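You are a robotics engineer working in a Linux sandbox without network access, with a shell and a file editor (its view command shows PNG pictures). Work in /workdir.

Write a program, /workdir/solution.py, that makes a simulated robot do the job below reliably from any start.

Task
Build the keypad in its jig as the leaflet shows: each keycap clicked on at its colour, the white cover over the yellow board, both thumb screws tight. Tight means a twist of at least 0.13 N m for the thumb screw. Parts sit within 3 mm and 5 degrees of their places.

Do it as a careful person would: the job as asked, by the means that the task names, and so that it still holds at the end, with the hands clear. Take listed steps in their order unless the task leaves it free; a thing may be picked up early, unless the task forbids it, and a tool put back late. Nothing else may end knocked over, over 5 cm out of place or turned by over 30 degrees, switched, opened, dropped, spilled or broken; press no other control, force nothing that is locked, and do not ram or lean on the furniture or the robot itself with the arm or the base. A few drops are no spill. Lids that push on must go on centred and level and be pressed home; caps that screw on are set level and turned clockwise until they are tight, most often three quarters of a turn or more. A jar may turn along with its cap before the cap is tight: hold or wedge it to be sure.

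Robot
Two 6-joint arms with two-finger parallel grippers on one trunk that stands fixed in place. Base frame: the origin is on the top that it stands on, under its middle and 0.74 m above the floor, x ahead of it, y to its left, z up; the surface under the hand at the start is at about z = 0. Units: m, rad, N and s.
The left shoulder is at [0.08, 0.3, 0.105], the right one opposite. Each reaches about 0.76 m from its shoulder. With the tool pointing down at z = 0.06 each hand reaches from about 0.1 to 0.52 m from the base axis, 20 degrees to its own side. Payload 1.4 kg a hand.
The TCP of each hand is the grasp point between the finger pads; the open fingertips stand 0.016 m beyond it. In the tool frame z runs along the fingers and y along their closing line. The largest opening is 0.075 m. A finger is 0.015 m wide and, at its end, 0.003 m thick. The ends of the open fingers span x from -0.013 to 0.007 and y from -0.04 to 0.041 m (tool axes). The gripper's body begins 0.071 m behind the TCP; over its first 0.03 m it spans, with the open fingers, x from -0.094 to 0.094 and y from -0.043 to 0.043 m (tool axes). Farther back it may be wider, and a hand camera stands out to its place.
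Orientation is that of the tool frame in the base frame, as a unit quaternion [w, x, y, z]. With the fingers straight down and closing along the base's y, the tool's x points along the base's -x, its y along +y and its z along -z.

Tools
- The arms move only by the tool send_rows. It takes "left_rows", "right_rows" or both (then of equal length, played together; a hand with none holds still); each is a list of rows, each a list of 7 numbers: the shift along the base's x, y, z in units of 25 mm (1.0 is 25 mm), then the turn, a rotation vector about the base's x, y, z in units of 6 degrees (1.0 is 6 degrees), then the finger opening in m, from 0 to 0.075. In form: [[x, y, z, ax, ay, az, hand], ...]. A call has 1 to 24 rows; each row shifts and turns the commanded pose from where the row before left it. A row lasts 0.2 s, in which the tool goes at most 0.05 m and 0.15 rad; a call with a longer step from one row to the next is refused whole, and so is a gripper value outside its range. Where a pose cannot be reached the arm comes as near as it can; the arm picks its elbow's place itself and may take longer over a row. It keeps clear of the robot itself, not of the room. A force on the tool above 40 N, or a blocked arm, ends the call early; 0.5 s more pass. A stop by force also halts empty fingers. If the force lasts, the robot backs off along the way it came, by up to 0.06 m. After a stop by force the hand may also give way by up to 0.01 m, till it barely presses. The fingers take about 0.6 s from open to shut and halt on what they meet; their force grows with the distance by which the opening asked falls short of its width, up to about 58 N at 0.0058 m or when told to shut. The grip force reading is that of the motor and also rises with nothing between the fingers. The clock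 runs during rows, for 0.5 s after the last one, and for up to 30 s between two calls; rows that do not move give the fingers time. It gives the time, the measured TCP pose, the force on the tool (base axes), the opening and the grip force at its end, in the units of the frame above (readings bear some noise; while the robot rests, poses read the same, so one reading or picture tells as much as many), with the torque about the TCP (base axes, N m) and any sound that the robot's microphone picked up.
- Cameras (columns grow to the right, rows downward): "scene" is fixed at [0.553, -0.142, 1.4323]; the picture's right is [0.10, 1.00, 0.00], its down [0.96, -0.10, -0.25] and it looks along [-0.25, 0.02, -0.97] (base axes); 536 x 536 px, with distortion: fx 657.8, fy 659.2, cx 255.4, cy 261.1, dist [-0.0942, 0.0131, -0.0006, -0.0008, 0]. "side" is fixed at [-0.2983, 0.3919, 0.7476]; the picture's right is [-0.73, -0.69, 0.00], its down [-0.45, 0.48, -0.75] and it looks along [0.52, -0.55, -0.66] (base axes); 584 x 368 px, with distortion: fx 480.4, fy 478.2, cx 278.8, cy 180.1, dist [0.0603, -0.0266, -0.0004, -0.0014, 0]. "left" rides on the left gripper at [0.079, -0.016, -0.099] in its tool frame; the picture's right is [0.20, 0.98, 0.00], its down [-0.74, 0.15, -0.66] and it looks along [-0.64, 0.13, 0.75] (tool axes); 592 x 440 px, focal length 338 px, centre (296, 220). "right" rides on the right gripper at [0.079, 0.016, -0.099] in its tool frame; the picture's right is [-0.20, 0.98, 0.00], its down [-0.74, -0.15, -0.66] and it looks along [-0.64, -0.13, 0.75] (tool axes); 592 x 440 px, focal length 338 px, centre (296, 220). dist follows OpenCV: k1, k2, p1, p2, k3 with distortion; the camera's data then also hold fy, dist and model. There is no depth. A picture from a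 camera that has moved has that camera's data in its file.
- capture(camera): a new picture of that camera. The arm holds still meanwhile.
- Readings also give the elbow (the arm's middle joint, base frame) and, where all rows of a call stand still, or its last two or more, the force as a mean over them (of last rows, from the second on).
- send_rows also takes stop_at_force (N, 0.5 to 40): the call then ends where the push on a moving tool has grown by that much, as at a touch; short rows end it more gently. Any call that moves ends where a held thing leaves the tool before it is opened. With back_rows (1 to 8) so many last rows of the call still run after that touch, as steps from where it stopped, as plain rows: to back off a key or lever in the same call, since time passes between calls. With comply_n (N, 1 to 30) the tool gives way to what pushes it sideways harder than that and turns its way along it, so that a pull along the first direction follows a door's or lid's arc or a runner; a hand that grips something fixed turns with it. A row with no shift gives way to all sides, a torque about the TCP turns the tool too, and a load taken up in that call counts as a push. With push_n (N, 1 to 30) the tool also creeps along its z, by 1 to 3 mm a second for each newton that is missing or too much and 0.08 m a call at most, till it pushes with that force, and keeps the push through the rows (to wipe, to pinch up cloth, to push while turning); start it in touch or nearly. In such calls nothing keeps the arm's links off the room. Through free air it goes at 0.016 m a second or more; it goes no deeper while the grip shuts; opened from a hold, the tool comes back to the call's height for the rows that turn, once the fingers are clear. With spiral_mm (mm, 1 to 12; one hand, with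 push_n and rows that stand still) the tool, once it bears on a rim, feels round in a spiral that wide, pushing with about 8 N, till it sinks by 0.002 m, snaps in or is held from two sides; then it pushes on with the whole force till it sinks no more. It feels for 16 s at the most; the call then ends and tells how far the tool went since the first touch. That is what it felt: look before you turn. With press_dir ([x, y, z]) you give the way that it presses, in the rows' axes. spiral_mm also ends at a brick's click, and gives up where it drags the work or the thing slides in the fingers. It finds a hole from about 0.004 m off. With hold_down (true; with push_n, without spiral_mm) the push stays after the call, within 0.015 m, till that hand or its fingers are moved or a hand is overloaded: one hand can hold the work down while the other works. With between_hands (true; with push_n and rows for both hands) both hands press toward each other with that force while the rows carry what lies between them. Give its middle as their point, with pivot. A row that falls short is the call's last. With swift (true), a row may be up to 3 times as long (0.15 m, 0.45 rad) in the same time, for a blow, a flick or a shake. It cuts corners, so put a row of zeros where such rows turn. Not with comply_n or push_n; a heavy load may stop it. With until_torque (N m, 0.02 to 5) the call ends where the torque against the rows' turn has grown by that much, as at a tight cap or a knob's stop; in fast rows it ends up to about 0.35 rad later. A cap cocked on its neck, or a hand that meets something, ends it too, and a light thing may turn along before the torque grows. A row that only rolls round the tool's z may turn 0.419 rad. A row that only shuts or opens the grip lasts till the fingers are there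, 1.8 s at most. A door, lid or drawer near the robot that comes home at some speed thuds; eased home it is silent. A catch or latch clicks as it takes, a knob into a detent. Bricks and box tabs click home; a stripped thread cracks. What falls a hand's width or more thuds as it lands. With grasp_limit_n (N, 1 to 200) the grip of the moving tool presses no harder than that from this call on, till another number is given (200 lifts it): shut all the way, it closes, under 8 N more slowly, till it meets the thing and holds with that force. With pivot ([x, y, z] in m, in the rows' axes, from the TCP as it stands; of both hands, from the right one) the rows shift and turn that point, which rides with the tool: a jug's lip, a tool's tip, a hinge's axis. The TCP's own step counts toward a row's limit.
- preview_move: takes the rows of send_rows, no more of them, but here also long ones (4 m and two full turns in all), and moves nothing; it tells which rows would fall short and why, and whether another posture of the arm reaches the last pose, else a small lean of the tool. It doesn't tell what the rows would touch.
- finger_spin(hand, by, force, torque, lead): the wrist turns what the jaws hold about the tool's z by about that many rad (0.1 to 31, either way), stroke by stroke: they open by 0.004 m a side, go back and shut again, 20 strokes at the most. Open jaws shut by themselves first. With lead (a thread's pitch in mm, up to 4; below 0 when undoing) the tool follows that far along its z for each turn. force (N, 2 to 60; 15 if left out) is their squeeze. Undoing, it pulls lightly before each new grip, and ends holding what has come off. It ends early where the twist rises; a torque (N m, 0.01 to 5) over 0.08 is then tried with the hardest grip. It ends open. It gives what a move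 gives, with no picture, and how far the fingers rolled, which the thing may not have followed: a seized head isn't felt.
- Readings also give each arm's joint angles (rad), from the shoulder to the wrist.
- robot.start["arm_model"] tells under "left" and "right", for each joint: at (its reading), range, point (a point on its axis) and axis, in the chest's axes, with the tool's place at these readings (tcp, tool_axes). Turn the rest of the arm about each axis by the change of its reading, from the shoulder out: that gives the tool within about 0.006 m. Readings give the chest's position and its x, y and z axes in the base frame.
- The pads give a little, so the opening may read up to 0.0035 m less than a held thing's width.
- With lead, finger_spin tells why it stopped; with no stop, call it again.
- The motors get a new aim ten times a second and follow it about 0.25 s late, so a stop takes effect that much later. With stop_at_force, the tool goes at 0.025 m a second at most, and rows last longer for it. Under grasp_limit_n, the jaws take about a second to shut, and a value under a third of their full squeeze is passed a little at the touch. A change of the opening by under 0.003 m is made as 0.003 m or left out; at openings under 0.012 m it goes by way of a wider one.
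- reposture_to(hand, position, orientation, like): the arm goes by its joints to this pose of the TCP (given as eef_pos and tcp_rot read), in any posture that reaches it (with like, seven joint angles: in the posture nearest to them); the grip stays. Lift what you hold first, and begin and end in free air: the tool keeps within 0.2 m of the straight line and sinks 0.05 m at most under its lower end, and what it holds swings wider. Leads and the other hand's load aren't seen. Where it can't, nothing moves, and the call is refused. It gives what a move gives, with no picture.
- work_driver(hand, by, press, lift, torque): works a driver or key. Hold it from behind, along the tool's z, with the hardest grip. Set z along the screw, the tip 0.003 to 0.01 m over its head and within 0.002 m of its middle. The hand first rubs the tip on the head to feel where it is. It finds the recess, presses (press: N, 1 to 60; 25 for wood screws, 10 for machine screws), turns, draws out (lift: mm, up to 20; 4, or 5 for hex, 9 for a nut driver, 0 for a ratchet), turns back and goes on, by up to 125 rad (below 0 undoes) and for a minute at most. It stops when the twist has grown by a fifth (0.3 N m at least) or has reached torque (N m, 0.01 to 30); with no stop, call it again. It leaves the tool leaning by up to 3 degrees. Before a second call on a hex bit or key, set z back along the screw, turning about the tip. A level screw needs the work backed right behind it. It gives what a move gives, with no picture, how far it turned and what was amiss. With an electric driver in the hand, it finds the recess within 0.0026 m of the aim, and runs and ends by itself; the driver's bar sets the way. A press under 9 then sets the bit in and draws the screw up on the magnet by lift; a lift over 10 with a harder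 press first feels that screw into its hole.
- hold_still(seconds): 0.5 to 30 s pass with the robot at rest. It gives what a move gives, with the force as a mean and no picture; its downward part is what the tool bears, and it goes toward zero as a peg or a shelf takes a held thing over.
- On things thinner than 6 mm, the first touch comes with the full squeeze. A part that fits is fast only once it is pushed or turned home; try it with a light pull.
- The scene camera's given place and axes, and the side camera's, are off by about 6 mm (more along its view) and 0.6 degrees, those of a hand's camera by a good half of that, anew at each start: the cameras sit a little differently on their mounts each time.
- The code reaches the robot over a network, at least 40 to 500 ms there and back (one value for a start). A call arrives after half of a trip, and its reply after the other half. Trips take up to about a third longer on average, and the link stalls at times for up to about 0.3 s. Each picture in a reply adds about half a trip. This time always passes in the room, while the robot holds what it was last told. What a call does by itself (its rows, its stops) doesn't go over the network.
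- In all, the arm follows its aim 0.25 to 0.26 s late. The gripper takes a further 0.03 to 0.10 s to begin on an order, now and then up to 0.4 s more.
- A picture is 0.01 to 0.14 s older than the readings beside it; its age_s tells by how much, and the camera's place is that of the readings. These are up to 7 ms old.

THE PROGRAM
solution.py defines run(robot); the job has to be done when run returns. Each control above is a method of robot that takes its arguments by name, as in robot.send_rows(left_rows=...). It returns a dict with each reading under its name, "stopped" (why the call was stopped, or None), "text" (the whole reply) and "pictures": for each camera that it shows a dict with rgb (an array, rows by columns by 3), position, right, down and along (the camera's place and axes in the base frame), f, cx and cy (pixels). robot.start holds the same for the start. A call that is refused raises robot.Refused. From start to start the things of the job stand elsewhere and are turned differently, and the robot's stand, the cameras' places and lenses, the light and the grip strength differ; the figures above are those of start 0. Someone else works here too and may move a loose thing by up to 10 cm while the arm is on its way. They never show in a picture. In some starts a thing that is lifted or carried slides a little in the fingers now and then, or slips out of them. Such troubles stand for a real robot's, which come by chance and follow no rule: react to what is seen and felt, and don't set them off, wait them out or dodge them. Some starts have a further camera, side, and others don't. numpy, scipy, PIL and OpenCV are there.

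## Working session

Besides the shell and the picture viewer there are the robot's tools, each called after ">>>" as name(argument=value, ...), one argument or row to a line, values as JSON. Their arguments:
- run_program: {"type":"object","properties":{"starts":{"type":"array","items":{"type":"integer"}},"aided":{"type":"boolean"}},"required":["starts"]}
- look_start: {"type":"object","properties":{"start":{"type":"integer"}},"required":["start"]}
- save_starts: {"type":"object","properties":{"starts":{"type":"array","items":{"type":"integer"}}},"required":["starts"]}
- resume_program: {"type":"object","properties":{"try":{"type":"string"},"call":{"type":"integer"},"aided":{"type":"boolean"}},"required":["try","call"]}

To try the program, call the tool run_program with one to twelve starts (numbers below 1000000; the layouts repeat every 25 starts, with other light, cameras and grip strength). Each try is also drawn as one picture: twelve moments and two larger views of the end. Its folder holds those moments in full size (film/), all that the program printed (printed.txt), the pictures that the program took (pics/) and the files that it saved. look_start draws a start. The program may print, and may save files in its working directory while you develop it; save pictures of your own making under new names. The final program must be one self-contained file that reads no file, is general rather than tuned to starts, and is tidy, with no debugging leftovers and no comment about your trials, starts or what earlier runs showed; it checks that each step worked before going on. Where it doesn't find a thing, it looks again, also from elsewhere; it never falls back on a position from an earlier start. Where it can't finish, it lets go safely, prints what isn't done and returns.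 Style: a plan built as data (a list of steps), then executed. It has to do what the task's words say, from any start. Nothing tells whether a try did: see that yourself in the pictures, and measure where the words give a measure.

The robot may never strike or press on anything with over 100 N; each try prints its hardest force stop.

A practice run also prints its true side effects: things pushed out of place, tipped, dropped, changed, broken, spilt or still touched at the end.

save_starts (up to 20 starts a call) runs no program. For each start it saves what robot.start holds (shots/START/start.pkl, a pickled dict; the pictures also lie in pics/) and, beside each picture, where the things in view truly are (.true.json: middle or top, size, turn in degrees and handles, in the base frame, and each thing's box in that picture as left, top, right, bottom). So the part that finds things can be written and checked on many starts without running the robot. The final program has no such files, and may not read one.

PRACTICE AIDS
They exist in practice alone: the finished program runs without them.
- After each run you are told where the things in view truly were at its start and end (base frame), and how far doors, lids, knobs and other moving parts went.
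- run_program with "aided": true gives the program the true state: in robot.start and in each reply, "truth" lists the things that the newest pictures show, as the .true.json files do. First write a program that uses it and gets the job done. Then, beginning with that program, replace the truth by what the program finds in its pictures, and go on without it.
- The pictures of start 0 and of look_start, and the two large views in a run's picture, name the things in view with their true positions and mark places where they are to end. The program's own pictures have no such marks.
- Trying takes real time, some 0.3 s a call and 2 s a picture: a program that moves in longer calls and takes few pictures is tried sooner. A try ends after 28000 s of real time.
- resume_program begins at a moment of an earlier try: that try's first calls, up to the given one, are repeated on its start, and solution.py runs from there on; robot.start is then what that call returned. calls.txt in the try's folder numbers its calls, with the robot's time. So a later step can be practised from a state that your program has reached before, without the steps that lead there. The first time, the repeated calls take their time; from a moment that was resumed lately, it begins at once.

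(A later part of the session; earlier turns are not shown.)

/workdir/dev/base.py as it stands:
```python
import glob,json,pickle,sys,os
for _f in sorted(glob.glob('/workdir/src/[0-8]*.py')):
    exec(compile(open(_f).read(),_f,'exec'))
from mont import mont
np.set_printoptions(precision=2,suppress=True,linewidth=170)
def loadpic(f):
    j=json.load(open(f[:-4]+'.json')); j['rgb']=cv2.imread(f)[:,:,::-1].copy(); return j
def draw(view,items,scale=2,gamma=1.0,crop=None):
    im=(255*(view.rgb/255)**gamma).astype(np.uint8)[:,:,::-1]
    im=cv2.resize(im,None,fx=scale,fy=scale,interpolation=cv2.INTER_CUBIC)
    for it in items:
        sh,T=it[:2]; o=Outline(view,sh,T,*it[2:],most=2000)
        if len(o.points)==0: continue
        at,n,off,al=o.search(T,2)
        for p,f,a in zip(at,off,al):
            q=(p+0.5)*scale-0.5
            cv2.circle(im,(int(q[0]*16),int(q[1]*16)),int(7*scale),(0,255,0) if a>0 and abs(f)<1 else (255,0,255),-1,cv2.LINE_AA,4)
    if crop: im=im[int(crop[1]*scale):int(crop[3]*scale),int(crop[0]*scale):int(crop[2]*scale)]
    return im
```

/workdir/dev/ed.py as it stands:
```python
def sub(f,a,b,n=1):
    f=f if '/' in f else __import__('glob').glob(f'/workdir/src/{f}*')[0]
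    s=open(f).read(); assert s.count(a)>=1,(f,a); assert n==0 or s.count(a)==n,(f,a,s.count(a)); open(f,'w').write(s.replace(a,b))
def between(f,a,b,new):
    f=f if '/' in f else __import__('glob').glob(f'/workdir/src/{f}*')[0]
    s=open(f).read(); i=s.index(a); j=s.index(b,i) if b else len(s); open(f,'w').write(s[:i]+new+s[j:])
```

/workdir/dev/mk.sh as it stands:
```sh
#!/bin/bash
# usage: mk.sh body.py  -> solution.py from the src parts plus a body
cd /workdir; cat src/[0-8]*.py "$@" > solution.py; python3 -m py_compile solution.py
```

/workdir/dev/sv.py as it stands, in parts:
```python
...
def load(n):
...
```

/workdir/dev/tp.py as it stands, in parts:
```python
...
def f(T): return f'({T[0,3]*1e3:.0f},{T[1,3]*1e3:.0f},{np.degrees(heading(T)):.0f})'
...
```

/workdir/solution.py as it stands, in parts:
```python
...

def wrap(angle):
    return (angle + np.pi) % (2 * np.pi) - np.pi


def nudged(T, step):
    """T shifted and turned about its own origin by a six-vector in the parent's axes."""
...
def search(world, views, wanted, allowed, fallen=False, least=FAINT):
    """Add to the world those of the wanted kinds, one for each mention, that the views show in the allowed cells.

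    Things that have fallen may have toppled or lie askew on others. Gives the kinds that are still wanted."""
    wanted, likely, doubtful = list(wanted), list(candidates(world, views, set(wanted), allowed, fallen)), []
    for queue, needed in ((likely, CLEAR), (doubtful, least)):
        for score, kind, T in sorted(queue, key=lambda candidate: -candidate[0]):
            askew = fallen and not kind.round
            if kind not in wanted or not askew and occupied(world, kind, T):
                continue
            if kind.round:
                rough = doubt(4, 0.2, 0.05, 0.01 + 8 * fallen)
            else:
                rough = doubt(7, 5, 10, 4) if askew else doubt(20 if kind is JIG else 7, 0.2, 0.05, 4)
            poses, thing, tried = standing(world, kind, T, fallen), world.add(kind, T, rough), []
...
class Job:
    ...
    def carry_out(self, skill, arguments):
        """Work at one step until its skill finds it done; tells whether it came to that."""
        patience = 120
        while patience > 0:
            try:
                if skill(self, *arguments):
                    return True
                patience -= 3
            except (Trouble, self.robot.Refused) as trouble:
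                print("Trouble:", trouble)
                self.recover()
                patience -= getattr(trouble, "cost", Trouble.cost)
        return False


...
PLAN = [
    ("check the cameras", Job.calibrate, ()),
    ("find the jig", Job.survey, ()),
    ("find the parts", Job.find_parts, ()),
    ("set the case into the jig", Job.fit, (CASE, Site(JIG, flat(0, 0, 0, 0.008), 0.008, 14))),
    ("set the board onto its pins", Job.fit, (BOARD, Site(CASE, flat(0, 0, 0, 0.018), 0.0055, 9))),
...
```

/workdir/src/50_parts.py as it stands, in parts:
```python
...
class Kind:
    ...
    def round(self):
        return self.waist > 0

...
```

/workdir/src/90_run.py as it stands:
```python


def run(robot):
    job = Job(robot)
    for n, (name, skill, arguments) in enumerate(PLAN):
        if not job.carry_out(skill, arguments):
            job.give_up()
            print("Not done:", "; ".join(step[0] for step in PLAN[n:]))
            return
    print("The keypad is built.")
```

```bash
cd /workdir/dev; cat > _e.py <<'E'
from ed import *
sub('10','''def wrap(angle):
    return (angle + np.pi) % (2 * np.pi) - np.pi


''','')
sub('72','''        for score, kind, T in sorted(queue,''','''        for _, kind, T in sorted(queue,''')
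sub('80','''            except (Trouble, self.robot.Refused) as trouble:
                print("Trouble:", trouble)''','''            except Exception as trouble:  # Whatever went wrong, the hands are made safe before the next try.
                print("Trouble:", trouble)''')
sub('90','''            print("Not done:", "; ".join(step[0] for step in PLAN[n:]))''',
'''            print(f"Could not {name}. Not done:", "; ".join(step[0] for step in PLAN[n:]))''')
E
python3 _e.py; sed -i '1a def wrap(a): return (a+np.pi)%(2*np.pi)-np.pi' debug.py; grep -n "def wrap\|src/" base.py | head; cd ..; dev/mk.sh src/90_run.py; python3 -c "
import solution as s; print(len(s.PLAN)); print([p[0] for p in s.PLAN])"; grep -n "open(\|truth\|DBG\|pickle" solution.py; wc -l solution.py; cp solution.py final_a.py
```

```text
2:for _f in sorted(glob.glob('/workdir/src/[0-8]*.py')):
21
['check the cameras', 'find the jig', 'find the parts', 'set the case into the jig', 'set the board onto its pins', 'click on the next red keycap', 'click on the next red keycap', 'click on the next green keycap', 'click on the next green keycap', 'click on the next blue keycap', 'click on the next blue keycap', 'click on the next orange keycap', 'click on the next orange keycap', 'click on the next black keycap', 'click on the next black keycap', 'put on the cover', 'put in the first thumb screw', 'put in the second thumb screw', 'tighten the first thumb screw', 'tighten the second thumb screw', 'take the hands away']
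2215 solution.py
```

>>> run_program(
  starts=[612,613,614,615,616,617,618,619,620,621,622,623],
)

```text
start 612: the program ran to its end; ended at 1258 s after 508 calls; force stops 0; side effects: none; picture: runs/046_start612/film.png
truly, at the start (base frame, m): grey keypad case middle [0.227, 0.194, 0.016], turned -91.0 degrees; yellow keypad board middle [0.202, 0.43, 0.019], turned -126.0 degrees; white keypad cover middle [0.391, 0.376, 0.011], turned -63.0 degrees; red keycap middle [0.24, -0.069, 0.008], turned 36.0 degrees; red keycap middle [0.306, 0.012, 0.008], turned 92.0 degrees; green keycap middle [0.142, 0.074, 0.008], turned -67.0 degrees; green keycap middle [0.426, -0.13, 0.008], turned -85.0 degrees; blue keycap middle [0.299, -0.179, 0.008], turned -37.0 degrees; blue keycap middle [0.111, -0.05, 0.008], turned 33.0 degrees; orange keycap middle [0.46, -0.019, 0.008], turned 90.0 degrees; orange keycap middle [0.227, -0.175, 0.008], turned 94.0 degrees; black keycap middle [0.396, 0.051, 0.008], turned -24.0 degrees; black keycap middle [0.483, -0.149, 0.008], turned -53.0 degrees; thumb screw middle [0.434, 0.031, 0.013], turned -151.0 degrees; thumb screw middle [0.512, -0.099, 0.013], turned -163.0 degrees; leaflet middle [0.59, 0.192, 0.133], turned -90.0 degrees
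truly, at the end (base frame, m): grey keypad case middle [0.334, 0.164, 0.024], turned -90.0 degrees; yellow keypad board middle [0.335, 0.171, 0.032], turned -90.0 degrees; white keypad cover middle [0.335, 0.171, 0.031], turned -90.0 degrees; red keycap middle [0.347, 0.245, 0.04], turned 97.0 degrees; red keycap middle [0.322, 0.245, 0.04], turned 167.0 degrees; green keycap middle [0.322, 0.213, 0.04], turned -52.0 degrees; green keycap middle [0.347, 0.213, 0.04], turned 20.0 degrees; blue keycap middle [0.347, 0.181, 0.04], turned 53.0 degrees; blue keycap middle [0.322, 0.181, 0.04], turned 62.0 degrees; orange keycap middle [0.322, 0.149, 0.04], turned 149.0 degrees; orange keycap middle [0.347, 0.149, 0.04], turned -176.0 degrees; black keycap middle [0.322, 0.117, 0.04], turned -85.0 degrees; black keycap middle [0.347, 0.117, 0.04], turned 21.0 degrees; thumb screw middle [0.334, 0.277, 0.046], turned -132.0 degrees; thumb screw middle [0.334, 0.065, 0.046], turned 42.0 degrees; board rest middle [0.202, 0.43, 0.007], turned -126.0 degrees
The keypad is built.

start 613: the program ran to its end; ended at 1094 s after 512 calls; force stops 0; side effects: none; picture: runs/046_start613/film.png
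truly, at the start (base frame, m): grey keypad case middle [0.219, 0.215, 0.016], turned -78.0 degrees; yellow keypad board middle [0.182, 0.496, 0.019], turned -67.0 degrees; white keypad cover middle [0.468, 0.428, 0.011], turned -12.0 degrees; red keycap middle [0.115, -0.081, 0.008], turned -154.0 degrees; red keycap middle [0.357, -0.03, 0.008], turned -70.0 degrees; green keycap middle [0.251, -0.014, 0.008], turned 179.0 degrees; green keycap middle [0.19, -0.039, 0.008], turned -88.0 degrees; blue keycap middle [0.25, -0.209, 0.008], turned -177.0 degrees; blue keycap middle [0.335, -0.143, 0.008], turned -85.0 degrees; orange keycap middle [0.212, -0.003, 0.008], turned 60.0 degrees; orange keycap middle [0.239, -0.262, 0.008], turned -51.0 degrees; black keycap middle [0.291, -0.085, 0.008], turned -56.0 degrees; black keycap middle [0.438, -0.207, 0.008], turned -58.0 degrees; thumb screw middle [0.409, -0.061, 0.017], turned -75.0 degrees; thumb screw middle [0.421, -0.104, 0.017], turned -75.0 degrees; screw block middle [0.415, -0.082, 0.007], turned -75.0 degrees
truly, at the end (base frame, m): grey keypad case middle [0.334, 0.163, 0.024], turned -90.0 degrees; yellow keypad board middle [0.335, 0.169, 0.032], turned -90.0 degrees; white keypad cover middle [0.335, 0.17, 0.031], turned -90.0 degrees; red keycap middle [0.347, 0.243, 0.04], turned 177.0 degrees; red keycap middle [0.322, 0.243, 0.04], turned 21.0 degrees; green keycap middle [0.322, 0.211, 0.04], turned 164.0 degrees; green keycap middle [0.347, 0.211, 0.04], turned 3.0 degrees; blue keycap middle [0.347, 0.179, 0.04], turned -70.0 degrees; blue keycap middle [0.322, 0.179, 0.04], turned 124.0 degrees; orange keycap middle [0.322, 0.147, 0.04], turned 61.0 degrees; orange keycap middle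 [0.347, 0.147, 0.04], turned 70.0 degrees; black keycap middle [0.322, 0.115, 0.04], turned -131.0 degrees; black keycap middle [0.347, 0.115, 0.04], turned 18.0 degrees; thumb screw middle [0.334, 0.276, 0.046], turned 121.0 degrees; thumb screw middle [0.334, 0.064, 0.046], turned -87.0 degrees; board rest middle [0.182, 0.496, 0.007], turned -67.0 degrees
The keypad is built.

start 614: the program ran to its end; ended at 1307 s after 536 calls; force stops 0; side effects: none; picture: runs/046_start614/film.png
truly, at the start (base frame, m): grey keypad case middle [0.207, 0.153, 0.016], turned 85.0 degrees; yellow keypad board middle [0.27, 0.486, 0.019], turned -90.0 degrees; white keypad cover middle [0.469, 0.529, 0.011], turned 82.0 degrees; red keycap middle [0.124, -0.156, 0.008], turned 64.0 degrees; red keycap middle [0.262, -0.026, 0.008], turned 68.0 degrees; green keycap middle [0.11, 0.049, 0.008], turned -174.0 degrees; green keycap middle [0.415, -0.089, 0.008], turned -5.0 degrees; blue keycap middle [0.369, -0.192, 0.008], turned -87.0 degrees; blue keycap middle [0.191, -0.13, 0.008], turned -68.0 degrees; orange keycap middle [0.376, -0.077, 0.008], turned -85.0 degrees; orange keycap middle [0.258, -0.305, 0.008], turned 69.0 degrees; black keycap middle [0.3, -0.067, 0.008], turned -68.0 degrees; black keycap middle [0.206, -0.016, 0.008], turned -135.0 degrees; thumb screw middle [0.379, -0.129, 0.013], turned 46.0 degrees; thumb screw middle [0.438, -0.003, 0.017], turned -62.0 degrees; leaflet middle [0.597, 0.16, 0.133], turned -87.0 degrees
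truly, at the end (base frame, m): grey keypad case middle [0.335, 0.163, 0.024], turned -90.0 degrees; yellow keypad board middle [0.335, 0.169, 0.032], turned -90.0 degrees; white keypad cover middle [0.334, 0.17, 0.031], turned -90.0 degrees; red keycap middle [0.347, 0.243, 0.04], turned 49.0 degrees; red keycap middle [0.322, 0.243, 0.04], turned 113.0 degrees; green keycap middle [0.322, 0.211, 0.04], turned -159.0 degrees; green keycap middle [0.347, 0.211, 0.04], turned 40.0 degrees; blue keycap middle [0.347, 0.179, 0.04], turned 32.0 degrees; blue keycap middle [0.322, 0.179, 0.04], turned -127.0 degrees; orange keycap middle [0.322, 0.147, 0.04], turned 125.0 degrees; orange keycap middle [0.347, 0.147, 0.04], turned -156.0 degrees; black keycap middle [0.347, 0.115, 0.04], turned -98.0 degrees; black keycap middle [0.322, 0.115, 0.04], turned -115.0 degrees; thumb screw middle [0.335, 0.063, 0.046], turned 33.0 degrees; thumb screw middle [0.334, 0.275, 0.046], turned -13.0 degrees; board rest middle [0.27, 0.486, 0.007], turned -90.0 degrees
Trouble: the left arm has no clear way
Trouble: the black keycap is not where it was
The keypad is built.

start 615: the program ran to its end; ended at 1104 s after 506 calls; force stops 0; side effects: none; picture: runs/046_start615/film.png
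truly, at the start (base frame, m): grey keypad case middle [0.114, 0.08, 0.016], turned 100.0 degrees; yellow keypad board middle [0.281, 0.322, 0.019], turned -117.0 degrees; white keypad cover middle [0.408, 0.397, 0.011], turned -88.0 degrees; red keycap middle [0.25, -0.233, 0.008], turned -161.0 degrees; red keycap middle [0.221, 0.032, 0.008], turned -153.0 degrees; green keycap middle [0.257, 0.111, 0.008], turned -40.0 degrees; green keycap middle [0.417, -0.154, 0.008], turned 150.0 degrees; blue keycap middle [0.501, -0.225, 0.008], turned -7.0 degrees; blue keycap middle [0.064, -0.138, 0.008], turned -12.0 degrees; orange keycap middle [0.405, -0.052, 0.008], turned -70.0 degrees; orange keycap middle [0.173, -0.183, 0.008], turned -164.0 degrees; black keycap middle [0.182, -0.129, 0.008], turned 165.0 degrees; black keycap middle [0.232, -0.136, 0.008], turned -115.0 degrees; thumb screw middle [0.474, -0.049, 0.017], turned -106.0 degrees; thumb screw middle [0.462, -0.092, 0.017], turned -106.0 degrees; board rest middle [0.281, 0.322, 0.007], turned -117.0 degrees
truly, at the end (base frame, m): grey keypad case middle [0.335, 0.113, 0.024], turned -90.0 degrees; yellow keypad board middle [0.335, 0.119, 0.032], turned -90.0 degrees; white keypad cover middle [0.335, 0.12, 0.031], turned -90.0 degrees; red keycap middle [0.348, 0.193, 0.04], turned -70.0 degrees; red keycap middle [0.323, 0.193, 0.04], turned -108.0 degrees; green keycap middle [0.323, 0.161, 0.04], turned -55.0 degrees; green keycap middle [0.348, 0.161, 0.04], turned -90.0 degrees; blue keycap middle [0.347, 0.129, 0.04], turned 8.0 degrees; blue keycap middle [0.322, 0.129, 0.04], turned -134.0 degrees; orange keycap middle [0.322, 0.097, 0.04], turned -10.0 degrees; orange keycap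 middle [0.347, 0.097, 0.04], turned -150.0 degrees; black keycap middle [0.347, 0.065, 0.04], turned 150.0 degrees; black keycap middle [0.322, 0.065, 0.04], turned 140.0 degrees; thumb screw middle [0.335, 0.225, 0.046], turned -133.0 degrees; thumb screw middle [0.335, 0.013, 0.046], turned 35.0 degrees; board rest middle [0.281, 0.322, 0.007], turned -117.0 degrees
The keypad is built.

start 616: the program ran to its end; ended at 235 s after 105 calls; force stops 0; side effects: none; picture: runs/046_start616/film.png
truly, at the start (base frame, m): grey keypad case middle [0.256, 0.095, 0.016], turned 93.0 degrees; yellow keypad board middle [-0.094, -0.132, 0.019], turned 80.0 degrees; white keypad cover middle [-0.343, 0.069, 0.011], turned 40.0 degrees; red keycap middle [0.394, 0.182, 0.008], turned 82.0 degrees; red keycap middle [0.175, 0.345, 0.008], turned 87.0 degrees; green keycap middle [0.228, 0.292, 0.008], turned 71.0 degrees; green keycap middle [0.328, 0.356, 0.008], turned -127.0 degrees; blue keycap middle [0.375, 0.509, 0.008], turned -5.0 degrees; blue keycap middle [0.188, 0.307, 0.008], turned 159.0 degrees; orange keycap middle [0.287, 0.286, 0.008], turned -35.0 degrees; orange keycap middle [0.382, 0.404, 0.008], turned 166.0 degrees; black keycap middle [0.348, 0.25, 0.008], turned -43.0 degrees; black keycap middle [0.414, 0.363, 0.008], turned -69.0 degrees; thumb screw middle [0.224, 0.418, 0.017], turned 69.0 degrees; thumb screw middle [0.24, 0.459, 0.017], turned 69.0 degrees; screw block middle [0.232, 0.439, 0.007], turned 69.0 degrees
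truly, at the end (base frame, m): grey keypad case middle [0.256, 0.095, 0.016], turned 93.0 degrees; yellow keypad board middle [-0.094, -0.132, 0.019], turned 80.0 degrees; white keypad cover middle [-0.343, 0.069, 0.011], turned 40.0 degrees; red keycap middle [0.394, 0.182, 0.008], turned 82.0 degrees; red keycap middle [0.175, 0.345, 0.008], turned 87.0 degrees; green keycap middle [0.228, 0.292, 0.008], turned 71.0 degrees; green keycap middle [0.328, 0.356, 0.008], turned -127.0 degrees; blue keycap middle [0.375, 0.509, 0.008], turned -5.0 degrees; blue keycap middle [0.188, 0.307, 0.008], turned 159.0 degrees; orange keycap middle [0.287, 0.286, 0.008], turned -35.0 degrees; orange keycap middle [0.382, 0.404, 0.008], turned 166.0 degrees; black keycap middle [0.348, 0.25, 0.008], turned -43.0 degrees; black keycap middle [0.414, 0.363, 0.008], turned -69.0 degrees; thumb screw middle [0.224, 0.418, 0.017], turned 69.0 degrees; thumb screw middle [0.24, 0.459, 0.017], turned 69.0 degrees; screw block middle [0.232, 0.439, 0.007], turned 69.0 degrees
Trouble: the case is out of reach
Trouble: the case is out of reach
Trouble: the case is out of reach
Trouble: the case is out of reach
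Trouble: the case is out of reach
Trouble: the case is out of reach
Trouble: the case is out of reach
Trouble: the case is out of reach
Trouble: the case is out of reach
Could not set the case into the jig. Not done: set the case into the jig; set the board onto its pins; click on the next red keycap; click on the next red keycap; click on the next green keycap; click on the next green keycap; click on the next blue keycap; click on the next blue keycap; click on the next orange keycap; click on the next orange keycap; click on the next black keycap; click on the next black keycap; put on the cover; put in the first thumb screw; put in the second thumb screw; tighten the first thumb screw; tighten the second thumb screw; take the hands away

start 617: the program ran to its end; ended at 1075 s after 506 calls; force stops 0; side effects: none; picture: runs/046_start617/film.png
truly, at the start (base frame, m): grey keypad case middle [0.102, 0.15, 0.016], turned -17.0 degrees; yellow keypad board middle [0.209, 0.406, 0.019], turned -57.0 degrees; white keypad cover middle [0.425, 0.437, 0.011], turned 140.0 degrees; red keycap middle [0.127, -0.161, 0.008], turned -81.0 degrees; red keycap middle [0.126, -0.023, 0.008], turned 74.0 degrees; green keycap middle [0.083, -0.004, 0.008], turned -177.0 degrees; green keycap middle [0.291, -0.08, 0.008], turned 49.0 degrees; blue keycap middle [0.308, -0.266, 0.008], turned 149.0 degrees; blue keycap middle [0.176, -0.202, 0.008], turned -127.0 degrees; orange keycap middle [0.209, -0.144, 0.008], turned 41.0 degrees; orange keycap middle [0.03, -0.158, 0.008], turned 166.0 degrees; black keycap middle [0.174, -0.122, 0.008], turned -169.0 degrees; black keycap middle [0.136, -0.118, 0.008], turned -162.0 degrees; thumb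 screw middle [0.194, -0.034, 0.013], turned -50.0 degrees; thumb screw middle [0.344, -0.201, 0.017], turned -92.0 degrees; screw block middle [0.345, -0.179, 0.007], turned -92.0 degrees
truly, at the end (base frame, m): grey keypad case middle [0.285, 0.113, 0.024], turned -90.0 degrees; yellow keypad board middle [0.285, 0.12, 0.032], turned -90.0 degrees; white keypad cover middle [0.285, 0.12, 0.031], turned -90.0 degrees; red keycap middle [0.297, 0.194, 0.04], turned -111.0 degrees; red keycap middle [0.272, 0.194, 0.04], turned 119.0 degrees; green keycap middle [0.297, 0.162, 0.04], turned -174.0 degrees; green keycap middle [0.272, 0.162, 0.04], turned 95.0 degrees; blue keycap middle [0.297, 0.13, 0.04], turned -44.0 degrees; blue keycap middle [0.272, 0.13, 0.04], turned 159.0 degrees; orange keycap middle [0.273, 0.098, 0.04], turned -48.0 degrees; orange keycap middle [0.298, 0.098, 0.04], turned 107.0 degrees; black keycap middle [0.273, 0.066, 0.04], turned 133.0 degrees; black keycap middle [0.298, 0.066, 0.04], turned 95.0 degrees; thumb screw middle [0.284, 0.226, 0.046], turned -77.0 degrees; thumb screw middle [0.285, 0.014, 0.046], turned -132.0 degrees; board rest middle [0.209, 0.406, 0.007], turned -57.0 degrees
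Trouble: the green keycap is not where it was
The keypad is built.

start 618: the program ran to its end; ended at 1358 s after 568 calls; force stops 0; side effects: none; picture: runs/046_start618/film.png
truly, at the start (base frame, m): grey keypad case middle [0.176, -0.106, 0.016], turned -54.0 degrees; yellow keypad board middle [0.222, 0.172, 0.019], turned -52.0 degrees; white keypad cover middle [0.47, 0.161, 0.011], turned -97.0 degrees; red keycap middle [0.142, -0.417, 0.008], turned -72.0 degrees; red keycap middle [0.357, -0.327, 0.008], turned 118.0 degrees; green keycap middle [0.125, -0.26, 0.008], turned 54.0 degrees; green keycap middle [0.277, -0.441, 0.008], turned -119.0 degrees; blue keycap middle [0.143, -0.489, 0.008], turned -112.0 degrees; blue keycap middle [0.174, -0.302, 0.008], turned 80.0 degrees; orange keycap middle [0.258, -0.307, 0.008], turned -71.0 degrees; orange keycap middle [0.096, -0.466, 0.008], turned -137.0 degrees; black keycap middle [0.308, -0.371, 0.008], turned 113.0 degrees; black keycap middle [0.326, -0.492, 0.008], turned -120.0 degrees; thumb screw middle [0.265, -0.356, 0.013], turned 110.0 degrees; thumb screw middle [0.37, -0.483, 0.013], turned 51.0 degrees; board rest middle [0.222, 0.172, 0.007], turned -52.0 degrees
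truly, at the end (base frame, m): grey keypad case middle [0.335, -0.136, 0.024], turned -90.0 degrees; yellow keypad board middle [0.335, -0.129, 0.032], turned -90.0 degrees; white keypad cover middle [0.335, -0.129, 0.031], turned -90.0 degrees; red keycap middle [0.347, -0.055, 0.04], turned 19.0 degrees; red keycap middle [0.322, -0.055, 0.04], turned 119.0 degrees; green keycap middle [0.322, -0.087, 0.04], turned -140.0 degrees; green keycap middle [0.347, -0.087, 0.04], turned -73.0 degrees; blue keycap middle [0.348, -0.119, 0.04], turned -36.0 degrees; blue keycap middle [0.323, -0.119, 0.04], turned -147.0 degrees; orange keycap middle [0.323, -0.151, 0.04], turned -146.0 degrees; orange keycap middle [0.348, -0.151, 0.04], turned -32.0 degrees; black keycap middle [0.323, -0.183, 0.04], turned -141.0 degrees; black keycap middle [0.348, -0.183, 0.04], turned -89.0 degrees; thumb screw middle [0.334, -0.024, 0.046], turned -165.0 degrees; thumb screw middle [0.336, -0.236, 0.046], turned 62.0 degrees; screw block middle [0.385, -0.4, 0.007], turned -90.0 degrees
Trouble: the blue keycap slipped out of the fingers
Trouble: the thumb screw slipped out of the fingers
The keypad is built.

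start 619: the program ran to its end; ended at 1103 s after 503 calls; force stops 0; side effects: none; picture: runs/046_start619/film.png
truly, at the start (base frame, m): grey keypad case middle [0.188, 0.198, 0.016], turned -88.0 degrees; yellow keypad board middle [0.219, 0.502, 0.019], turned -102.0 degrees; white keypad cover middle [0.396, 0.574, 0.011], turned -115.0 degrees; red keycap middle [0.33, -0.206, 0.008], turned -75.0 degrees; red keycap middle [0.253, 0.073, 0.008], turned -162.0 degrees; green keycap middle [0.147, 0.016, 0.008], turned -63.0 degrees; green keycap middle [0.233, -0.141, 0.008], turned -60.0 degrees; blue keycap middle [0.294, -0.303, 0.008], turned 110.0 degrees; blue keycap middle [0.115, -0.09, 0.008], turned 63.0 degrees; orange keycap middle [0.302, -0.024, 0.008], turned -60.0 degrees; orange keycap middle [0.311, -0.102, 0.008], turned -89.0 degrees; black keycap middle [0.251, -0.087, 0.008], turned -101.0 degrees; black keycap middle [0.479, -0.097, 0.008], turned 30.0 degrees; thumb screw middle [0.407, -0.058, 0.017], turned -100.0 degrees; thumb screw middle [0.472, -0.014, 0.013], turned 74.0 degrees; leaflet middle [0.603, 0.233, 0.133], turned -95.0 degrees
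truly, at the end (base frame, m): grey keypad case middle [0.334, 0.163, 0.024], turned -90.0 degrees; yellow keypad board middle [0.335, 0.17, 0.032], turned -90.0 degrees; white keypad cover middle [0.335, 0.169, 0.031], turned -90.0 degrees; red keycap middle [0.347, 0.244, 0.04], turned 31.0 degrees; red keycap middle [0.322, 0.244, 0.04], turned -132.0 degrees; green keycap middle [0.322, 0.212, 0.04], turned -48.0 degrees; green keycap middle [0.347, 0.212, 0.04], turned -89.0 degrees; blue keycap middle [0.347, 0.18, 0.04], turned -115.0 degrees; blue keycap middle [0.322, 0.18, 0.04], turned 3.0 degrees; orange keycap middle [0.322, 0.148, 0.04], turned -60.0 degrees; orange keycap middle [0.347, 0.148, 0.04], turned 93.0 degrees; black keycap middle [0.322, 0.116, 0.04], turned -160.0 degrees; black keycap middle [0.347, 0.116, 0.04], turned 90.0 degrees; thumb screw middle [0.334, 0.064, 0.046], turned -104.0 degrees; thumb screw middle [0.334, 0.276, 0.046], turned -99.0 degrees; board rest middle [0.219, 0.502, 0.007], turned -102.0 degrees
The keypad is built.

start 620: the program ran to its end; ended at 1060 s after 492 calls; force stops 0; side effects: none; picture: runs/046_start620/film.png
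truly, at the start (base frame, m): grey keypad case middle [0.166, 0.139, 0.016], turned -92.0 degrees; yellow keypad board middle [0.171, 0.484, 0.019], turned -102.0 degrees; white keypad cover middle [0.462, 0.573, 0.011], turned -73.0 degrees; red keycap middle [0.134, -0.101, 0.008], turned -123.0 degrees; red keycap middle [0.248, 0.044, 0.008], turned -143.0 degrees; green keycap middle [0.293, -0.086, 0.008], turned 89.0 degrees; green keycap middle [0.335, 0.006, 0.008], turned -68.0 degrees; blue keycap middle [0.434, -0.185, 0.008], turned 23.0 degrees; blue keycap middle [0.336, -0.133, 0.008], turned -122.0 degrees; orange keycap middle [0.444, -0.058, 0.008], turned -70.0 degrees; orange keycap middle [0.361, -0.207, 0.008], turned -12.0 degrees; black keycap middle [0.296, -0.045, 0.008], turned -114.0 degrees; black keycap middle [0.408, -0.243, 0.008], turned 99.0 degrees; thumb screw middle [0.418, 0.01, 0.013], turned 124.0 degrees; thumb screw middle [0.51, -0.162, 0.013], turned -77.0 degrees; leaflet middle [0.567, 0.192, 0.133], turned -83.0 degrees
truly, at the end (base frame, m): grey keypad case middle [0.334, 0.163, 0.024], turned -90.0 degrees; yellow keypad board middle [0.335, 0.17, 0.032], turned -90.0 degrees; white keypad cover middle [0.335, 0.169, 0.031], turned -90.0 degrees; red keycap middle [0.347, 0.244, 0.04], turned -123.0 degrees; red keycap middle [0.322, 0.244, 0.04], turned -98.0 degrees; green keycap middle [0.347, 0.212, 0.04], turned 74.0 degrees; green keycap middle [0.322, 0.212, 0.04], turned -38.0 degrees; blue keycap middle [0.347, 0.18, 0.04], turned 143.0 degrees; blue keycap middle [0.322, 0.18, 0.04], turned 117.0 degrees; orange keycap middle [0.322, 0.148, 0.04], turned -41.0 degrees; orange keycap middle [0.347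, 0.148, 0.04], turned 108.0 degrees; black keycap middle [0.322, 0.116, 0.04], turned -115.0 degrees; black keycap middle [0.347, 0.116, 0.04], turned 173.0 degrees; thumb screw middle [0.334, 0.276, 0.046], turned 151.0 degrees; thumb screw middle [0.334, 0.064, 0.046], turned -81.0 degrees; board rest middle [0.171, 0.484, 0.007], turned -102.0 degrees
The keypad is built.

start 621: the program ran to its end; ended at 1321 s after 630 calls; force stops 0; side effects: none; picture: runs/046_start621/film.png
truly, at the start (base frame, m): grey keypad case middle [0.206, 0.117, 0.016], turned 102.0 degrees; yellow keypad board middle [0.234, 0.484, 0.019], turned -95.0 degrees; white keypad cover middle [0.45, 0.583, 0.011], turned -144.0 degrees; red keycap middle [0.277, -0.159, 0.008], turned 168.0 degrees; red keycap middle [0.361, -0.088, 0.008], turned -33.0 degrees; green keycap middle [0.323, -0.015, 0.008], turned -65.0 degrees; green keycap middle [0.229, -0.126, 0.008], turned 40.0 degrees; blue keycap middle [0.236, -0.198, 0.008], turned 162.0 degrees; blue keycap middle [0.218, -0.055, 0.008], turned -69.0 degrees; orange keycap middle [0.297, -0.12, 0.008], turned -65.0 degrees; orange keycap middle [0.165, -0.289, 0.008], turned -36.0 degrees; black keycap middle [0.275, -0.065, 0.008], turned 50.0 degrees; black keycap middle [0.345, -0.196, 0.008], turned -59.0 degrees; thumb screw middle [0.442, -0.098, 0.017], turned -78.0 degrees; thumb screw middle [0.451, -0.141, 0.017], turned -78.0 degrees; leaflet middle [0.5, 0.207, 0.133], turned -92.0 degrees
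truly, at the end (base frame, m): grey keypad case middle [0.335, 0.163, 0.024], turned -90.0 degrees; yellow keypad board middle [0.335, 0.17, 0.032], turned -90.0 degrees; white keypad cover middle [0.335, 0.169, 0.031], turned -90.0 degrees; red keycap middle [0.347, 0.244, 0.04], turned -101.0 degrees; red keycap middle [0.322, 0.244, 0.04], turned 58.0 degrees; green keycap middle [0.322, 0.212, 0.04], turned -79.0 degrees; green keycap middle [0.347, 0.212, 0.04], turned 55.0 degrees; blue keycap middle [0.347, 0.18, 0.04], turned -93.0 degrees; blue keycap middle [0.322, 0.18, 0.04], turned -69.0 degrees; orange keycap middle [0.322, 0.148, 0.04], turned 160.0 degrees; orange keycap middle [0.347, 0.148, 0.04], turned 114.0 degrees; black keycap middle [0.322, 0.116, 0.04], turned 6.0 degrees; black keycap middle [0.347, 0.116, 0.04], turned 16.0 degrees; thumb screw middle [0.334, 0.276, 0.046], turned -150.0 degrees; thumb screw middle [0.335, 0.064, 0.046], turned -85.0 degrees; board rest middle [0.234, 0.484, 0.007], turned -95.0 degrees
The keypad is built.

start 622: the program ran to its end; ended at 1091 s after 530 calls; force stops 0; side effects: none; picture: runs/046_start622/film.png
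truly, at the start (base frame, m): grey keypad case middle [0.245, 0.137, 0.016], turned -89.0 degrees; yellow keypad board middle [0.216, 0.402, 0.019], turned -85.0 degrees; white keypad cover middle [0.472, 0.524, 0.011], turned 176.0 degrees; red keycap middle [0.124, -0.128, 0.008], turned 85.0 degrees; red keycap middle [0.336, 0.01, 0.008], turned 102.0 degrees; green keycap middle [0.125, 0.086, 0.008], turned -85.0 degrees; green keycap middle [0.34, -0.115, 0.008], turned -91.0 degrees; blue keycap middle [0.34, -0.25, 0.008], turned 110.0 degrees; blue keycap middle [0.194, -0.041, 0.008], turned -75.0 degrees; orange keycap middle [0.307, -0.061, 0.008], turned -85.0 degrees; orange keycap middle [0.275, -0.278, 0.008], turned -138.0 degrees; black keycap middle [0.135, -0.03, 0.008], turned -93.0 degrees; black keycap middle [0.469, -0.15, 0.008], turned 146.0 degrees; thumb screw middle [0.509, -0.085, 0.013], turned -79.0 degrees; thumb screw middle [0.404, -0.013, 0.013], turned -50.0 degrees; leaflet middle [0.553, 0.2, 0.133], turned -89.0 degrees
truly, at the end (base frame, m): grey keypad case middle [0.335, 0.164, 0.024], turned -90.0 degrees; yellow keypad board middle [0.335, 0.17, 0.032], turned -90.0 degrees; white keypad cover middle [0.335, 0.17, 0.031], turned -90.0 degrees; red keycap middle [0.348, 0.244, 0.04], turned 25.0 degrees; red keycap middle [0.323, 0.244, 0.04], turned 176.0 degrees; green keycap middle [0.323, 0.212, 0.04], turned -70.0 degrees; green keycap middle [0.348, 0.212, 0.04], turned 180.0 degrees; blue keycap middle [0.348, 0.18, 0.04], turned -130.0 degrees; blue keycap middle [0.323, 0.18, 0.04], turned -60.0 degrees; orange keycap middle [0.323, 0.148, 0.04], turned -25.0 degrees; orange keycap middle [0.348, 0.148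, 0.04], turned -4.0 degrees; black keycap middle [0.323, 0.116, 0.04], turned -78.0 degrees; black keycap middle [0.348, 0.116, 0.04], turned 145.0 degrees; thumb screw middle [0.335, 0.064, 0.046], turned -148.0 degrees; thumb screw middle [0.335, 0.276, 0.046], turned -82.0 degrees; board rest middle [0.216, 0.402, 0.007], turned -85.0 degrees
Trouble: the cover is not where it was
The keypad is built.

start 623: the program ran to its end; ended at 1262 s after 512 calls; force stops 0; side effects: none; picture: runs/046_start623/film.png
truly, at the start (base frame, m): grey keypad case middle [0.192, 0.177, 0.016], turned 97.0 degrees; yellow keypad board middle [0.229, 0.493, 0.019], turned -100.0 degrees; white keypad cover middle [0.509, 0.482, 0.011], turned -59.0 degrees; red keycap middle [0.181, -0.257, 0.008], turned -173.0 degrees; red keycap middle [0.288, -0.041, 0.008], turned 8.0 degrees; green keycap middle [0.164, -0.053, 0.008], turned -122.0 degrees; green keycap middle [0.242, -0.051, 0.008], turned -39.0 degrees; blue keycap middle [0.401, -0.288, 0.008], turned 86.0 degrees; blue keycap middle [0.146, -0.162, 0.008], turned 54.0 degrees; orange keycap middle [0.201, 0.009, 0.008], turned -122.0 degrees; orange keycap middle [0.238, -0.313, 0.008], turned 41.0 degrees; black keycap middle [0.29, -0.077, 0.008], turned 114.0 degrees; black keycap middle [0.245, -0.128, 0.008], turned -131.0 degrees; thumb screw middle [0.38, -0.023, 0.017], turned -85.0 degrees; thumb screw middle [0.396, -0.139, 0.013], turned -27.0 degrees; leaflet middle [0.538, 0.089, 0.133], turned -95.0 degrees
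truly, at the end (base frame, m): grey keypad case middle [0.334, 0.163, 0.024], turned -90.0 degrees; yellow keypad board middle [0.335, 0.17, 0.032], turned -90.0 degrees; white keypad cover middle [0.335, 0.169, 0.031], turned -90.0 degrees; red keycap middle [0.347, 0.244, 0.04], turned -37.0 degrees; red keycap middle [0.322, 0.243, 0.04], turned 68.0 degrees; green keycap middle [0.347, 0.212, 0.04], turned -31.0 degrees; green keycap middle [0.322, 0.211, 0.04], turned -39.0 degrees; blue keycap middle [0.347, 0.18, 0.04], turned -139.0 degrees; blue keycap middle [0.322, 0.179, 0.04], turned -67.0 degrees; orange keycap middle [0.322, 0.147, 0.04], turned -122.0 degrees; orange keycap middle [0.347, 0.148, 0.04], turned -169.0 degrees; black keycap middle [0.322, 0.115, 0.04], turned 40.0 degrees; black keycap middle [0.347, 0.116, 0.04], turned -177.0 degrees; thumb screw middle [0.334, 0.275, 0.046], turned -59.0 degrees; thumb screw middle [0.335, 0.063, 0.046], turned 108.0 degrees; board rest middle [0.23, 0.493, 0.007], turned -100.0 degrees
The keypad is built.
```

View /workdir/runs/046_start618/film.png

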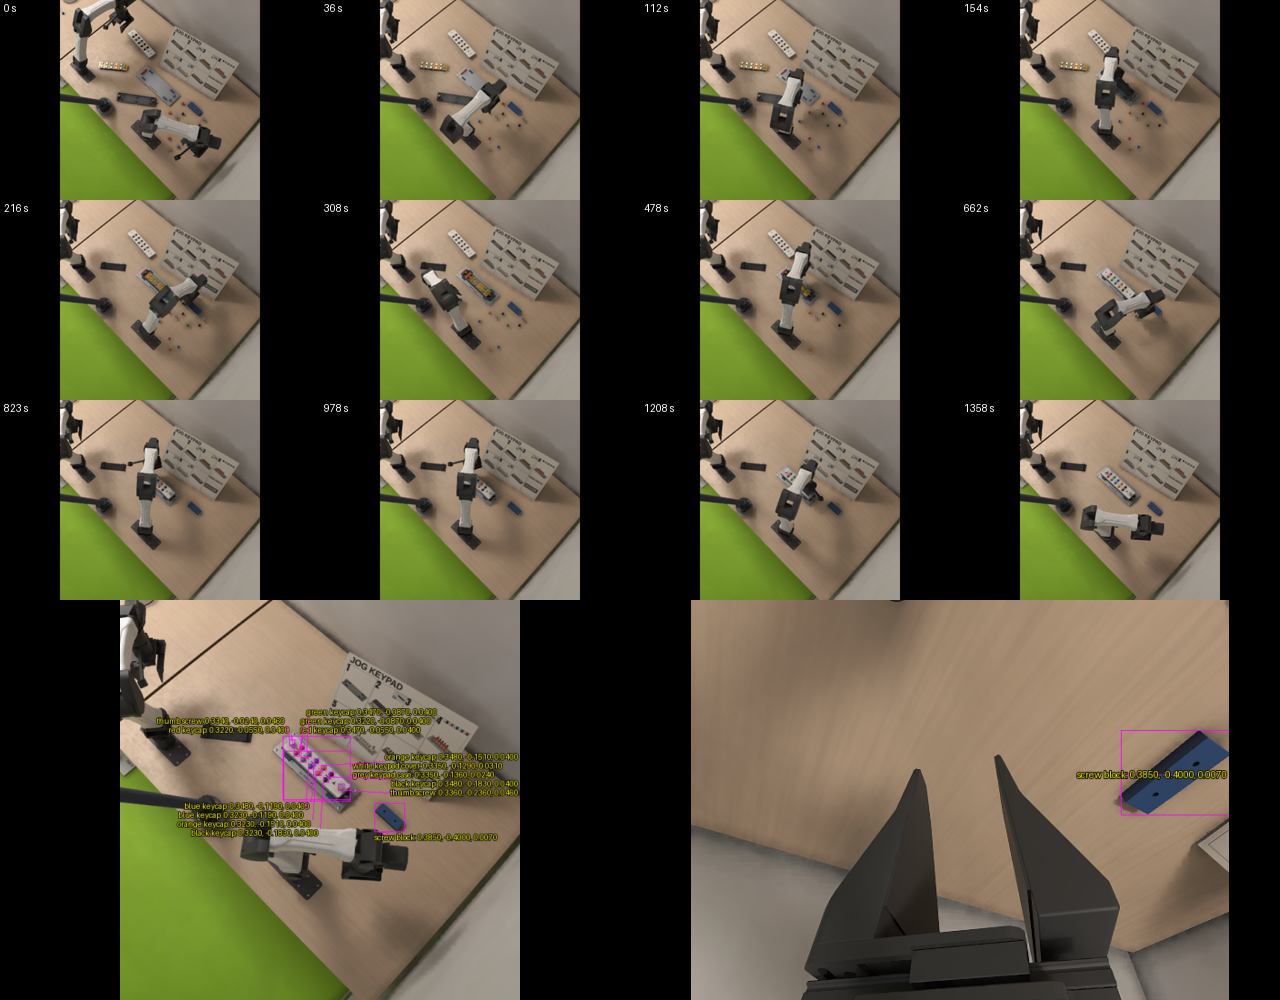

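```bash
cd /workdir; cd dev; cat > tab2.py <<'E'
src=open('/workdir/dev/tp.py').read(); exec(src.split('for n in [int')[0])
for n in range(25):
    th,err,bare,table=pickle.load(open(f'/workdir/dev/worlds/{n+25}.pkl','rb'))
    d={}
    for name,T in th: d.setdefault(name,[]).append(T)
    caps=np.array([T[:2,3] for k,v in d.items() if 'keycap' in k for T in v])*1e3
    print(n,*[k[:3]+f(d[k][0]) for k in ('jig','leaflet','case','board','cover','screw block') if k in d],'scr',*[f(T).rsplit(',',1)[0]+')' for T in d.get('thumb screw',[])],'tab',(table.min(0)*100).round().astype(int),(table.max(0)*100).round().astype(int))
E
python3 tab2.py
```

```text
0 jig(336,-129,-90) lea(528,-114,-86) cas(154,-8,98) boa(276,176,-94) cov(474,226,29) scr(407,-419,75) scr (402,-444) (412,-399) tab [ -6 -73] [75 81]
1 jig(287,22,-90) lea(558,30,-86) cas(103,147,27) boa(238,356,-96) cov(367,167,89) scr(435,-263,-70) scr (193,-93) (441,-284) tab [-11 -58] [69 81]
2 jig(345,73,-90) lea(576,24,-102) cas(166,102,-81) boa(253,365,-96) cov(510,344,158) scr(393,-244,84) scr (389,-266) (393,-222) tab [ -5 -54] [75 81]
3 jig(347,172,-90) lea(606,174,-90) cas(246,181,88) boa(250,452,-119) cov(474,551,31) scr(396,-100,89) scr (521,-125) (471,-75) tab [ -5 -43] [75 81]
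4 jig(326,172,-90) lea(594,78,-98) cas(207,215,-101) boa(150,459,-65) cov(358,511,-89) scr(427,-56,-92) scr (369,-130) (425,-79) tab [ -9 -43] [74 81]
5 jig(336,119,-90) lea(582,174,-82) cas(188,197,-106) boa(180,453,-89) cov(492,463,11) scr(386,-153,90) scr (533,-93) (385,-176) tab [ -7 -49] [74 81]
6 jig(333,-128,-90) lea(582,-150,-88) cas(216,-41,78) boa(218,199,-85) cov(420,64,-94) scr(385,-399,-90) scr (353,-317) (384,-377) tab [ -7 -73] [74 81]
7 jig(338,-135,-91) lea(594,-126,-100) cas(234,-61,85) boa(271,175,-90) cov(443,251,51) scr(383,-439,-97) scr (385,-418) (380,-461) tab [ -6 -74] [75 81]
8 jig(325,170,-90) lea(594,156,-90) cas(197,210,-80) boa(210,474,-125) cov(397,473,-67) scr(376,-100,90) scr (442,-1) (440,79) tab [ -7 -43] [73 81]
9 jig(332,171,-90) lea(510,192,-86) cas(193,176,-72) boa(203,516,-59) cov(522,534,-148) scr(384,-101,90) scr (542,-90) (334,-31) tab [ -7 -44] [74 81]
10 jig(327,-129,-90) lea(576,-234,-78) cas(155,-112,109) boa(254,186,-65) cov(459,96,150) scr(386,-329,81) scr (382,-353) (389,-309) tab [ -7 -73] [73 81]
11 jig(331,119,-90) lea(510,204,-88) cas(120,12,83) boa(186,409,-56) cov(433,525,-27) scr(401,-129,-93) scr (408,-206) (401,-107) tab [ -7 -49] [74 81]
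12 jig(332,169,-90) lea(594,192,-90) cas(224,200,-91) boa(201,431,-127) cov(389,374,-64) scr(381,-103,-91) scr (510,-102) (431,29) tab [ -7 -44] [74 81]
13 jig(329,171,-90) lea(582,120,-84) cas(211,222,102) boa(175,498,-67) cov(462,430,-12) scr(410,-83,-75) scr (403,-63) (415,-105) tab [ -7 -44] [74 81]
14 jig(339,168,-90) lea(606,162,-86) cas(209,146,85) boa(275,486,-91) cov(474,527,81) scr(431,13,-63) scr (381,-132) (440,-7) tab [ -6 -44] [74 81]
15 jig(330,119,-90) lea(582,216,-84) cas(110,72,-80) boa(277,321,-117) cov(403,396,-88) scr(465,-73,-106) scr (471,-52) (457,-95) tab [ -7 -49] [73 81]
16 jig(65,186,44) lea(-24,414,108) cas(254,85,92) boa(-100,-133,79) cov(-347,71,39) scr(233,436,-112) scr (241,457) (224,417) tab [-48 -44] [75 81]
17 jig(282,118,-90) lea(516,42,-98) cas(92,150,-17) boa(204,404,-56) cov(420,437,140) scr(343,-182,-92) scr (192,-36) (341,-205) tab [-12 -48] [69 81]
18 jig(337,-129,-90) lea(582,-234,-80) cas(174,-100,126) boa(222,174,-51) cov(471,163,-96) scr(389,-399,-90) scr (374,-483) (267,-356) tab [ -6 -73] [74 81]
19 jig(333,173,-90) lea(612,240,-94) cas(184,207,92) boa(214,506,-101) cov(390,578,-114) scr(404,-78,80) scr (473,-11) (407,-57) tab [ -7 -44] [74 81]
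20 jig(336,172,-89) lea(570,198,-82) cas(166,146,89) boa(169,486,-102) cov(460,576,-72) scr(389,-99,-90) scr (516,-162) (420,12) tab [ -6 -43] [74 81]
21 jig(338,172,-90) lea(504,216,-92) cas(210,111,103) boa(234,485,-94) cov(449,586,-144) scr(453,-119,-77) scr (448,-98) (457,-142) tab [ -6 -44] [75 81]
22 jig(332,170,-90) lea(558,204,-88) cas(241,143,91) boa(212,402,-85) cov(467,524,177) scr(384,-102,90) scr (508,-87) (402,-14) tab [ -7 -44] [73 81]
23 jig(327,167,-90) lea(540,96,-94) cas(183,168,97) boa(219,491,-99) cov(498,480,-59) scr(375,-48,96) scr (389,-144) (372,-27) tab [ -7 -43] [74 81]
24 jig(337,167,-90) lea(612,102,-90) cas(216,165,81) boa(151,459,-71) cov(482,462,84) scr(422,-126,-110) scr (429,-106) (414,-148) tab [ -7 -44] [75 81]
```

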